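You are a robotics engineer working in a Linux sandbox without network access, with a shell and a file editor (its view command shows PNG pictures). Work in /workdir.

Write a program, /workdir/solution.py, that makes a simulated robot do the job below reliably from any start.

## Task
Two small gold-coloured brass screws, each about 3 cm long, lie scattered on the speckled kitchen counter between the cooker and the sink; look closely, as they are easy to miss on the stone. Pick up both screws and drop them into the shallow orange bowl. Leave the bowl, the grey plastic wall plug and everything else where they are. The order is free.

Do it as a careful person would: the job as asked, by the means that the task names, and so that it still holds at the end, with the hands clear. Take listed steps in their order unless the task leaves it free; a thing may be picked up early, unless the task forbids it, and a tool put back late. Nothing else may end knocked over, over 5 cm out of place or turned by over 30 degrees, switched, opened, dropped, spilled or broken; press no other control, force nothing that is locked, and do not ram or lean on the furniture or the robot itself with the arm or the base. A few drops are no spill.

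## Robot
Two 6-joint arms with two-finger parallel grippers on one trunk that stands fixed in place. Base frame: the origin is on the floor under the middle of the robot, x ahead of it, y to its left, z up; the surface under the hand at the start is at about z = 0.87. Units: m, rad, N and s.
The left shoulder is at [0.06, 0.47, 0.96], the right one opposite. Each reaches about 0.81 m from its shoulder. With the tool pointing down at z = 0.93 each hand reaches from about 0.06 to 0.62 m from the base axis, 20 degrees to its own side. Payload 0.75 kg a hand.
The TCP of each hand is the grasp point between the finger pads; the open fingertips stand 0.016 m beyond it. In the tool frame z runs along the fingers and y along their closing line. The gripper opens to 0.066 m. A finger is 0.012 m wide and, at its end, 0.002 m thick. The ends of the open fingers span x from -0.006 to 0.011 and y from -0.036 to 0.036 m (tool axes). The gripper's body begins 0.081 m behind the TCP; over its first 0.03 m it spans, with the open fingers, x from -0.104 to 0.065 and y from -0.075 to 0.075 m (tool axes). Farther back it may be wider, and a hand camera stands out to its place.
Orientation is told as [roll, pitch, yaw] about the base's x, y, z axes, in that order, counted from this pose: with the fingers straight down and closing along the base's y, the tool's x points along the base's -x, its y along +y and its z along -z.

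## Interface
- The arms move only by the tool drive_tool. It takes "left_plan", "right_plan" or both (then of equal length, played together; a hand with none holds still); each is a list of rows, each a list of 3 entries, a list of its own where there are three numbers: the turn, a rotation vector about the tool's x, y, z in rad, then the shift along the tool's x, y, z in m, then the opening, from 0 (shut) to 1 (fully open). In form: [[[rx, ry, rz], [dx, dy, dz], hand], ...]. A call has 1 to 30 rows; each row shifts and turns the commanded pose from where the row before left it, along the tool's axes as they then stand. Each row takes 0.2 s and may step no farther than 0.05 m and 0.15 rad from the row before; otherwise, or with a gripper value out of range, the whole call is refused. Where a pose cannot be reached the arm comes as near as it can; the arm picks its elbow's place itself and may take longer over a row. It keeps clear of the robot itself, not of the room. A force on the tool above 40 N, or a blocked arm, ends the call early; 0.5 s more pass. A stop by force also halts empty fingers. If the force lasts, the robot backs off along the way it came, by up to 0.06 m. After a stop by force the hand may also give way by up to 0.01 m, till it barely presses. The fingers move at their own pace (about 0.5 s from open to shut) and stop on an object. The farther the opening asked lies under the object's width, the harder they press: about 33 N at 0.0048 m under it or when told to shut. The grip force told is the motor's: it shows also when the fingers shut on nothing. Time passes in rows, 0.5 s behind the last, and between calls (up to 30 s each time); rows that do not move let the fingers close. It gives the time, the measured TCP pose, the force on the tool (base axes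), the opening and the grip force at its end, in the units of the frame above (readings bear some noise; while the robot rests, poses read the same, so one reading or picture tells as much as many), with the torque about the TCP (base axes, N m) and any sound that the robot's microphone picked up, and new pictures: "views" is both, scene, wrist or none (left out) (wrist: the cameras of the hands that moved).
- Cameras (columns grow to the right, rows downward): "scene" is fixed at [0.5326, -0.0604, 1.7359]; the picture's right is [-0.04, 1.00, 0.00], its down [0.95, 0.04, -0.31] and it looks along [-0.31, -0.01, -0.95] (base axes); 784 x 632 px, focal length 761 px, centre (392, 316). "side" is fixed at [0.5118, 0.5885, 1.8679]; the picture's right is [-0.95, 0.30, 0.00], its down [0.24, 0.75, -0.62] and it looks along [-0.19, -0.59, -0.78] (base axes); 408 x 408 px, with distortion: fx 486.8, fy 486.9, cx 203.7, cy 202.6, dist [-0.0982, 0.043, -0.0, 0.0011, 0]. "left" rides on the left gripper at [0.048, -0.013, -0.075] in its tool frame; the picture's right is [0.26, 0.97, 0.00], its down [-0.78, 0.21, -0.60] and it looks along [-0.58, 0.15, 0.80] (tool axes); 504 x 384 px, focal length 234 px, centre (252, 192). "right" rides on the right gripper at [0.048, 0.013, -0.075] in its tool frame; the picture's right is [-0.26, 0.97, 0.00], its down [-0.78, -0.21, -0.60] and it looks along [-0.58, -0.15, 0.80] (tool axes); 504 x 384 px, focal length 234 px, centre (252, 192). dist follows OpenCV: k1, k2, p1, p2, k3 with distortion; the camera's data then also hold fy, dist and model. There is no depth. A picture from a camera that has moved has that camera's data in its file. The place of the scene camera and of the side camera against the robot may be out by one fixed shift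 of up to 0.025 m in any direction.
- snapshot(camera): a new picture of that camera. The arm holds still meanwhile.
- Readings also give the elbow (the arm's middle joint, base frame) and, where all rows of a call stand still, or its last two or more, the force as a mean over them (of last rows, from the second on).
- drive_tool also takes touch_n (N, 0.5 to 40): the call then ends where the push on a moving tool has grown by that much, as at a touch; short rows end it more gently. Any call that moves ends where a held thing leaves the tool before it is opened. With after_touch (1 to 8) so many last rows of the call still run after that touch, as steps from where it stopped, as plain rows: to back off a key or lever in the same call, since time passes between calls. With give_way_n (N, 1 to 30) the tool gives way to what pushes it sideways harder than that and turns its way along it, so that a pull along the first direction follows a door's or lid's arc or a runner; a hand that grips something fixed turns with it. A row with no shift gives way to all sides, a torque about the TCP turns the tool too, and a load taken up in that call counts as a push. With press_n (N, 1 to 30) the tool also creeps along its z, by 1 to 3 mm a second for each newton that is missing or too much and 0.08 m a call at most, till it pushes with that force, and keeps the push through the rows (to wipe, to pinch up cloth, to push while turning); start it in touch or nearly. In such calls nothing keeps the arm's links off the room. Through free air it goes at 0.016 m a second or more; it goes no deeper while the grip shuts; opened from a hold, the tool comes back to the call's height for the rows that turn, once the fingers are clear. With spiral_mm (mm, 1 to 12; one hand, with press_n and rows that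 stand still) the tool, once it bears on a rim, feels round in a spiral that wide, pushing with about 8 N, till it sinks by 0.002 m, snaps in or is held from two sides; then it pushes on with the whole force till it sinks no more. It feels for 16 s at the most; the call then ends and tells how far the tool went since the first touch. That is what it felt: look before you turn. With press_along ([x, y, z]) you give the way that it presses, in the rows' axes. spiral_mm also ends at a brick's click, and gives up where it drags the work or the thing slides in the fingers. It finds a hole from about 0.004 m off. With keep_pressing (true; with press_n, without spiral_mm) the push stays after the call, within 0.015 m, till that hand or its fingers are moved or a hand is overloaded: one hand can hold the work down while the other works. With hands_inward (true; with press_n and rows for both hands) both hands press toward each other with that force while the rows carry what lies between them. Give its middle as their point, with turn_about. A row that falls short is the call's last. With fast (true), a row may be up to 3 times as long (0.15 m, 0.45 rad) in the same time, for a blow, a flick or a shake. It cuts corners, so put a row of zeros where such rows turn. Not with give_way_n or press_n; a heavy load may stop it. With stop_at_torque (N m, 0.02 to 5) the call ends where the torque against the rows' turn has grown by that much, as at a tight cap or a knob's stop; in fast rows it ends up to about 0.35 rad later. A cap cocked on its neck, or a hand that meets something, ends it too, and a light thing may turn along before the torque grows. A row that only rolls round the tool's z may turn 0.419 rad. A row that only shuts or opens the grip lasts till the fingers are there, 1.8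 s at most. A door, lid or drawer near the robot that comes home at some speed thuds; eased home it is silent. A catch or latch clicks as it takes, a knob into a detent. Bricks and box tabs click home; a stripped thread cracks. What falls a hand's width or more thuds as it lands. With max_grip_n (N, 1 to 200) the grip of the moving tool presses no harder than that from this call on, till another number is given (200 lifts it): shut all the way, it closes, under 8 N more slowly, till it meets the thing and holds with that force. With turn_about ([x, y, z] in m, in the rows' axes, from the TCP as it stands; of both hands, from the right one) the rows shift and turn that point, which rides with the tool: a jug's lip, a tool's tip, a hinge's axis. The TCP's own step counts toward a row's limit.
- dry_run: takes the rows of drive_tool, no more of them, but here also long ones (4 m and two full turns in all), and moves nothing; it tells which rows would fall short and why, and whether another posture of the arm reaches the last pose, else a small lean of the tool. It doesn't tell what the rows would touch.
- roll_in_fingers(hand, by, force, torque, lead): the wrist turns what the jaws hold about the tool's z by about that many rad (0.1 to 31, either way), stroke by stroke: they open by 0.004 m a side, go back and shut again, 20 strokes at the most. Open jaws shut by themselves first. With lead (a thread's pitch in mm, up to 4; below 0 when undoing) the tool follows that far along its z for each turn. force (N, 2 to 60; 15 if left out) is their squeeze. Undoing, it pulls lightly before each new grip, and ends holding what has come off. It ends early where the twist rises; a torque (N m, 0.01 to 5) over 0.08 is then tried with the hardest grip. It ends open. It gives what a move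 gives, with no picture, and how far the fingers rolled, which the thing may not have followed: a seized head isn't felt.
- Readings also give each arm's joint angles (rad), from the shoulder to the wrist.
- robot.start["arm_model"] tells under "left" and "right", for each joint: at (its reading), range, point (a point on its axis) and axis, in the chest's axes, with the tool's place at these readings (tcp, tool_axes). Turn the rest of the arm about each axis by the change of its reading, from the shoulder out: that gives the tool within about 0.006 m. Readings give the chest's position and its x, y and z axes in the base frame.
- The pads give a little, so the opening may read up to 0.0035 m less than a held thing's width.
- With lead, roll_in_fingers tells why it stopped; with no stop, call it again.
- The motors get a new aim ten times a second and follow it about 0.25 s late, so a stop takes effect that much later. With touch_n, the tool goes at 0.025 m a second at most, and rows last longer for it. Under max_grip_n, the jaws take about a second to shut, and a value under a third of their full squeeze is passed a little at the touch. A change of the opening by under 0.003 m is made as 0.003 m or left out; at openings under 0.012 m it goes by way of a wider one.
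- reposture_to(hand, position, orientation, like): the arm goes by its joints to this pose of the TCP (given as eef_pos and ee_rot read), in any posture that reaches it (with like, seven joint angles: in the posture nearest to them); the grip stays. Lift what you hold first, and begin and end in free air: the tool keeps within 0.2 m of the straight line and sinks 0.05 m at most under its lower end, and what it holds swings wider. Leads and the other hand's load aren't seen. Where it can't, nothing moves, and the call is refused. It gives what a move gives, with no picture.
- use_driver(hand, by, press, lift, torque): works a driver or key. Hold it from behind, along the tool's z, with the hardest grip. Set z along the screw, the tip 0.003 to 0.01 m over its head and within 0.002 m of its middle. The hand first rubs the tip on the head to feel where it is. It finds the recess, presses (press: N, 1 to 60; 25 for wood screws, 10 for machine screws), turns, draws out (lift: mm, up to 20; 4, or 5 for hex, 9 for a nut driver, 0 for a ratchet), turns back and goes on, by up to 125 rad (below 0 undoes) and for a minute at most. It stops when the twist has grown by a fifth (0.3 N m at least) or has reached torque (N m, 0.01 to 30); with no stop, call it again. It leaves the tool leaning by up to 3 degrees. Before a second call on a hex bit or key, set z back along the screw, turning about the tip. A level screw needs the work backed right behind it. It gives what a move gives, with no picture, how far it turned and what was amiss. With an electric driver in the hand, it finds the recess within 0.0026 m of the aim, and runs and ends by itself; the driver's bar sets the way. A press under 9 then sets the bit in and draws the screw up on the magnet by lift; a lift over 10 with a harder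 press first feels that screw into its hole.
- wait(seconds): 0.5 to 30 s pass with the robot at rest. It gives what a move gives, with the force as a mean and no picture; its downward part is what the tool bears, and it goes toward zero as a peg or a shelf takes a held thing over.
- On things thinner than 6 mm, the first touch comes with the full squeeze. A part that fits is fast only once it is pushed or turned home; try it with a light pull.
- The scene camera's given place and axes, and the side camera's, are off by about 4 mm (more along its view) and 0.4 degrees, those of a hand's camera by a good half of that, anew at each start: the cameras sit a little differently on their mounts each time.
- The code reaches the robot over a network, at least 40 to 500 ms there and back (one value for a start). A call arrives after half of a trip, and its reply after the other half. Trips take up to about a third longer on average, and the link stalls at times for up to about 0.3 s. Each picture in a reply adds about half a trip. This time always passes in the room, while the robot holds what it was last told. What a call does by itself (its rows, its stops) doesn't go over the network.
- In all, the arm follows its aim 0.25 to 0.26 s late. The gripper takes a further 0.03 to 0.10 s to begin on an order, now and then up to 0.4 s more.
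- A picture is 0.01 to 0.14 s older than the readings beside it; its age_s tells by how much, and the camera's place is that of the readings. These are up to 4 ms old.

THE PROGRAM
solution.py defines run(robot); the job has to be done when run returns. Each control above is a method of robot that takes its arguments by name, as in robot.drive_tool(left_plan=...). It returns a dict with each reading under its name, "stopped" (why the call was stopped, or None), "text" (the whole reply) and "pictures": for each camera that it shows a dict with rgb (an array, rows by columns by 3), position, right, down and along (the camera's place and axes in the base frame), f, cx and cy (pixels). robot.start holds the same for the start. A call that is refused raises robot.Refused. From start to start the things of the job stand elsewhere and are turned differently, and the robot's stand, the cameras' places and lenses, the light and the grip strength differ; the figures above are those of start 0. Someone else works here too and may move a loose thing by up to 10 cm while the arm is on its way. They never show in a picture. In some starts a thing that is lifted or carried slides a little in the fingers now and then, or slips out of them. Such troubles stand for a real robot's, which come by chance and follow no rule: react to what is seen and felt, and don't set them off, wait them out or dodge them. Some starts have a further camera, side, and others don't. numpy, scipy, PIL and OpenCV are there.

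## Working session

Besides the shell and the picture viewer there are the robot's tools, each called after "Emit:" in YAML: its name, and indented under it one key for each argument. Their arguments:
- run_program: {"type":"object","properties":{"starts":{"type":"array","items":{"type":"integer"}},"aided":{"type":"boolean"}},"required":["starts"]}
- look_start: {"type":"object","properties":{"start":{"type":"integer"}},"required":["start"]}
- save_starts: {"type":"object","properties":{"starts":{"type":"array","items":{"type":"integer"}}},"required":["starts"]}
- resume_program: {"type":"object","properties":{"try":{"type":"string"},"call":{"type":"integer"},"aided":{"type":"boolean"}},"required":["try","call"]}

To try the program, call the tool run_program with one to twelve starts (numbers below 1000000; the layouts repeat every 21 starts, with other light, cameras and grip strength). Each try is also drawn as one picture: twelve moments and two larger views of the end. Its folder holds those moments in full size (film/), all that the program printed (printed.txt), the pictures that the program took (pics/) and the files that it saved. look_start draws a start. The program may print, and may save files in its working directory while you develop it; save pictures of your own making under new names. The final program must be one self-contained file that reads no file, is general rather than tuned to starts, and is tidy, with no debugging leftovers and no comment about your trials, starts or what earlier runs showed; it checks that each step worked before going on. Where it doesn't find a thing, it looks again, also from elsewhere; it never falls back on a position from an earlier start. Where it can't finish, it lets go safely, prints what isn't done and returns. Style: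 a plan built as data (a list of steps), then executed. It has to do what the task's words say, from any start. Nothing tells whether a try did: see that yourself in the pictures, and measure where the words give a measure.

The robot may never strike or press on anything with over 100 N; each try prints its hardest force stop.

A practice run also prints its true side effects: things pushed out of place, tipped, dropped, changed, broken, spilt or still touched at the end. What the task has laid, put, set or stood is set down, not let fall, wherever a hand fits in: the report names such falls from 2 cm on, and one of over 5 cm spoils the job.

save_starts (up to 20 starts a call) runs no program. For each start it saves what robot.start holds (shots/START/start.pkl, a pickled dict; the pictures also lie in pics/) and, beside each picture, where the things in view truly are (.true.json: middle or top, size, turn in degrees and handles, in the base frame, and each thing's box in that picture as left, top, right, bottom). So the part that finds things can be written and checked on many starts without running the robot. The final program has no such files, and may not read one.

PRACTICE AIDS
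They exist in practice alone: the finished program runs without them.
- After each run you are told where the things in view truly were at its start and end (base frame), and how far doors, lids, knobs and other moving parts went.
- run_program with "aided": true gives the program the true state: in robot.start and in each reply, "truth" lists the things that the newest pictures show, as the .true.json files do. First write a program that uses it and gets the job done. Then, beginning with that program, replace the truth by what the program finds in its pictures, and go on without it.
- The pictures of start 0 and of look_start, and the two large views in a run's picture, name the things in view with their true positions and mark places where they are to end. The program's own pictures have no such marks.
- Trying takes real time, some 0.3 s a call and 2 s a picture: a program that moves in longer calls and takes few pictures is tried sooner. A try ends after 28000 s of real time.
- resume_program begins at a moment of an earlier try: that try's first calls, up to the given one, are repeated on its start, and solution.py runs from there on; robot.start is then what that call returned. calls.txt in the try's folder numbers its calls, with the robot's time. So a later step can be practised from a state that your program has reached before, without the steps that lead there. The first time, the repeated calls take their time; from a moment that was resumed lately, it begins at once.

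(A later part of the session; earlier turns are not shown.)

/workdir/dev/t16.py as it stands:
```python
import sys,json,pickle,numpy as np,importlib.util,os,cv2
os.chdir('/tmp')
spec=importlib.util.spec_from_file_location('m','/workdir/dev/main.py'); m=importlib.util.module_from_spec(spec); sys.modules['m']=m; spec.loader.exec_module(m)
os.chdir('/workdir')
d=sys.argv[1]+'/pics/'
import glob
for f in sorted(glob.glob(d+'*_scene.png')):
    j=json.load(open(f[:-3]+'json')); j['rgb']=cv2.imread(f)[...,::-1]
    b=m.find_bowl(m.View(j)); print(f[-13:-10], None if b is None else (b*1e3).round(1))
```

View /workdir/runs/028_start227/film.png

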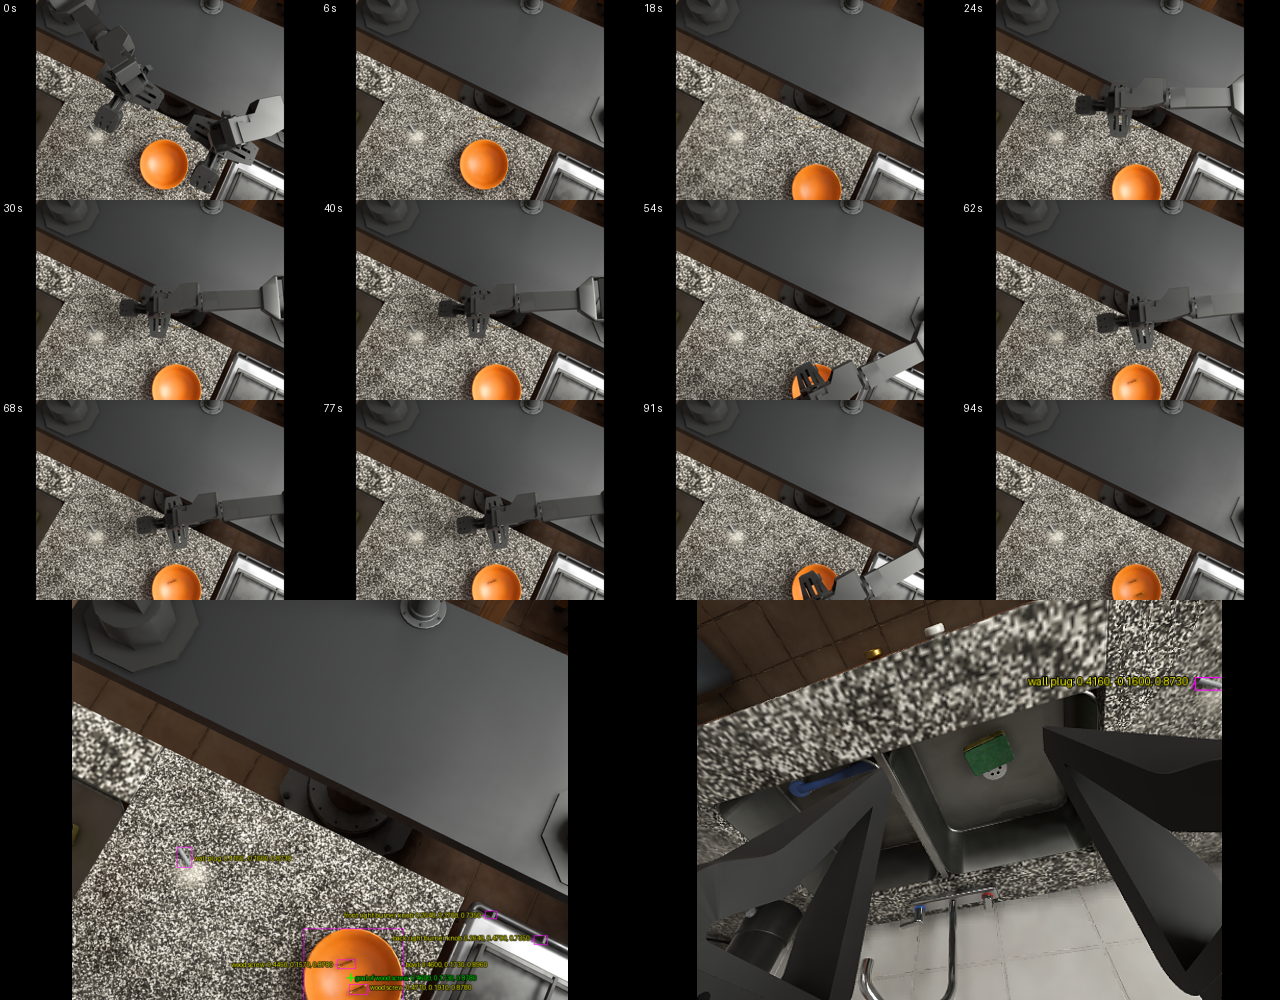

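```bash
cd /workdir && md5sum solution.py runs/02[78]_start*/solution.py | cut -c1-32 | sort | uniq -c; cat runs/02[78]_start*/printed.txt | sort | uniq -c; echo "leftovers:"; grep -nE "DEV|TEST|open\(|truth|pickle|imread|imwrite|sleep" solution.py; echo "comments:"; grep -n "#" solution.py | sed 's/  */ /g' | cut -c1-140; python dev/t16.py runs/028_start227 | head -8; cp solution.py /tmp/s.py && cd /tmp && python -B -c "import s; print('imports', callable(s.run))"
```

```text
     25 bd18bc0a8287c1fb7c09a424c98bd0a8
      1 Could not line the fingers up with it: the bowl has moved.
     24 Done: both screws are in the bowl.
leftovers:
453:    """One arm: what it was told, what it reads, and how far the truth lies from the reading."""
comments:
21: [0.070, 0.035], [0.0735, 0.051]]) # (radius, height)
23:MAP_CORNER, MAP_SHAPE = np.array([0.15, -0.55]), (700, 1100) # 1 mm a cell
26:TIP = np.array([0.002, 0.0, 0.016]) # middle of the fingertips, from the TCP
28:RELEASE = 0.01 # the fingers open by this much to let go
29:HELD_WIDTHS = (0.0015, 0.034) # the opening with a screw between the fingers
30:TRAVEL = 0.095 # fingertips over the counter, clear of the rim
31:OVER_RIM = BOWL_HEIGHT + 0.012 # where a last look shows the way down to be free
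32:SLACK = 0.02 # a rising hand trails its aim by about this much
33:PINCH_FORCE = 20 # enough to slide the fingertips over the stone
34:HOLD_FORCE = 8 # ample for a screw, and too little to shoot it out
35:TOUCH_FORCE = 10 # more than the joints' friction on the way down
36:TOO_COSTLY = 60 # a pose that costs more is out of reach or blocked
37:FAINT, CLEAR, SURE = 0.05, 0.09, 0.11 # how well a screw stands out
46:# ---------------------------------------------------------------- geometry
115:# ---------------------------------------------------------------- seeing
383:# ---------------------------------------------------------------- moving
429: gap: float # the opening on the way down
430: shift: float # off the screw's middle, along the fingers' faces
431: twist: float # between the screw and the fingers' faces
612:# ---------------------------------------------------------------- the job
848:# ---------------------------------------------------------------- the plan
000 [397.4 103.7]
004 [397.1 103.8]
005 [397.3 103.5]
006 [432.8 152.4]
010 [445.3 170.6]
011 [445.6 170.1]
012 [445.6 170.1]
013 [445.6 170.1]
imports True
```

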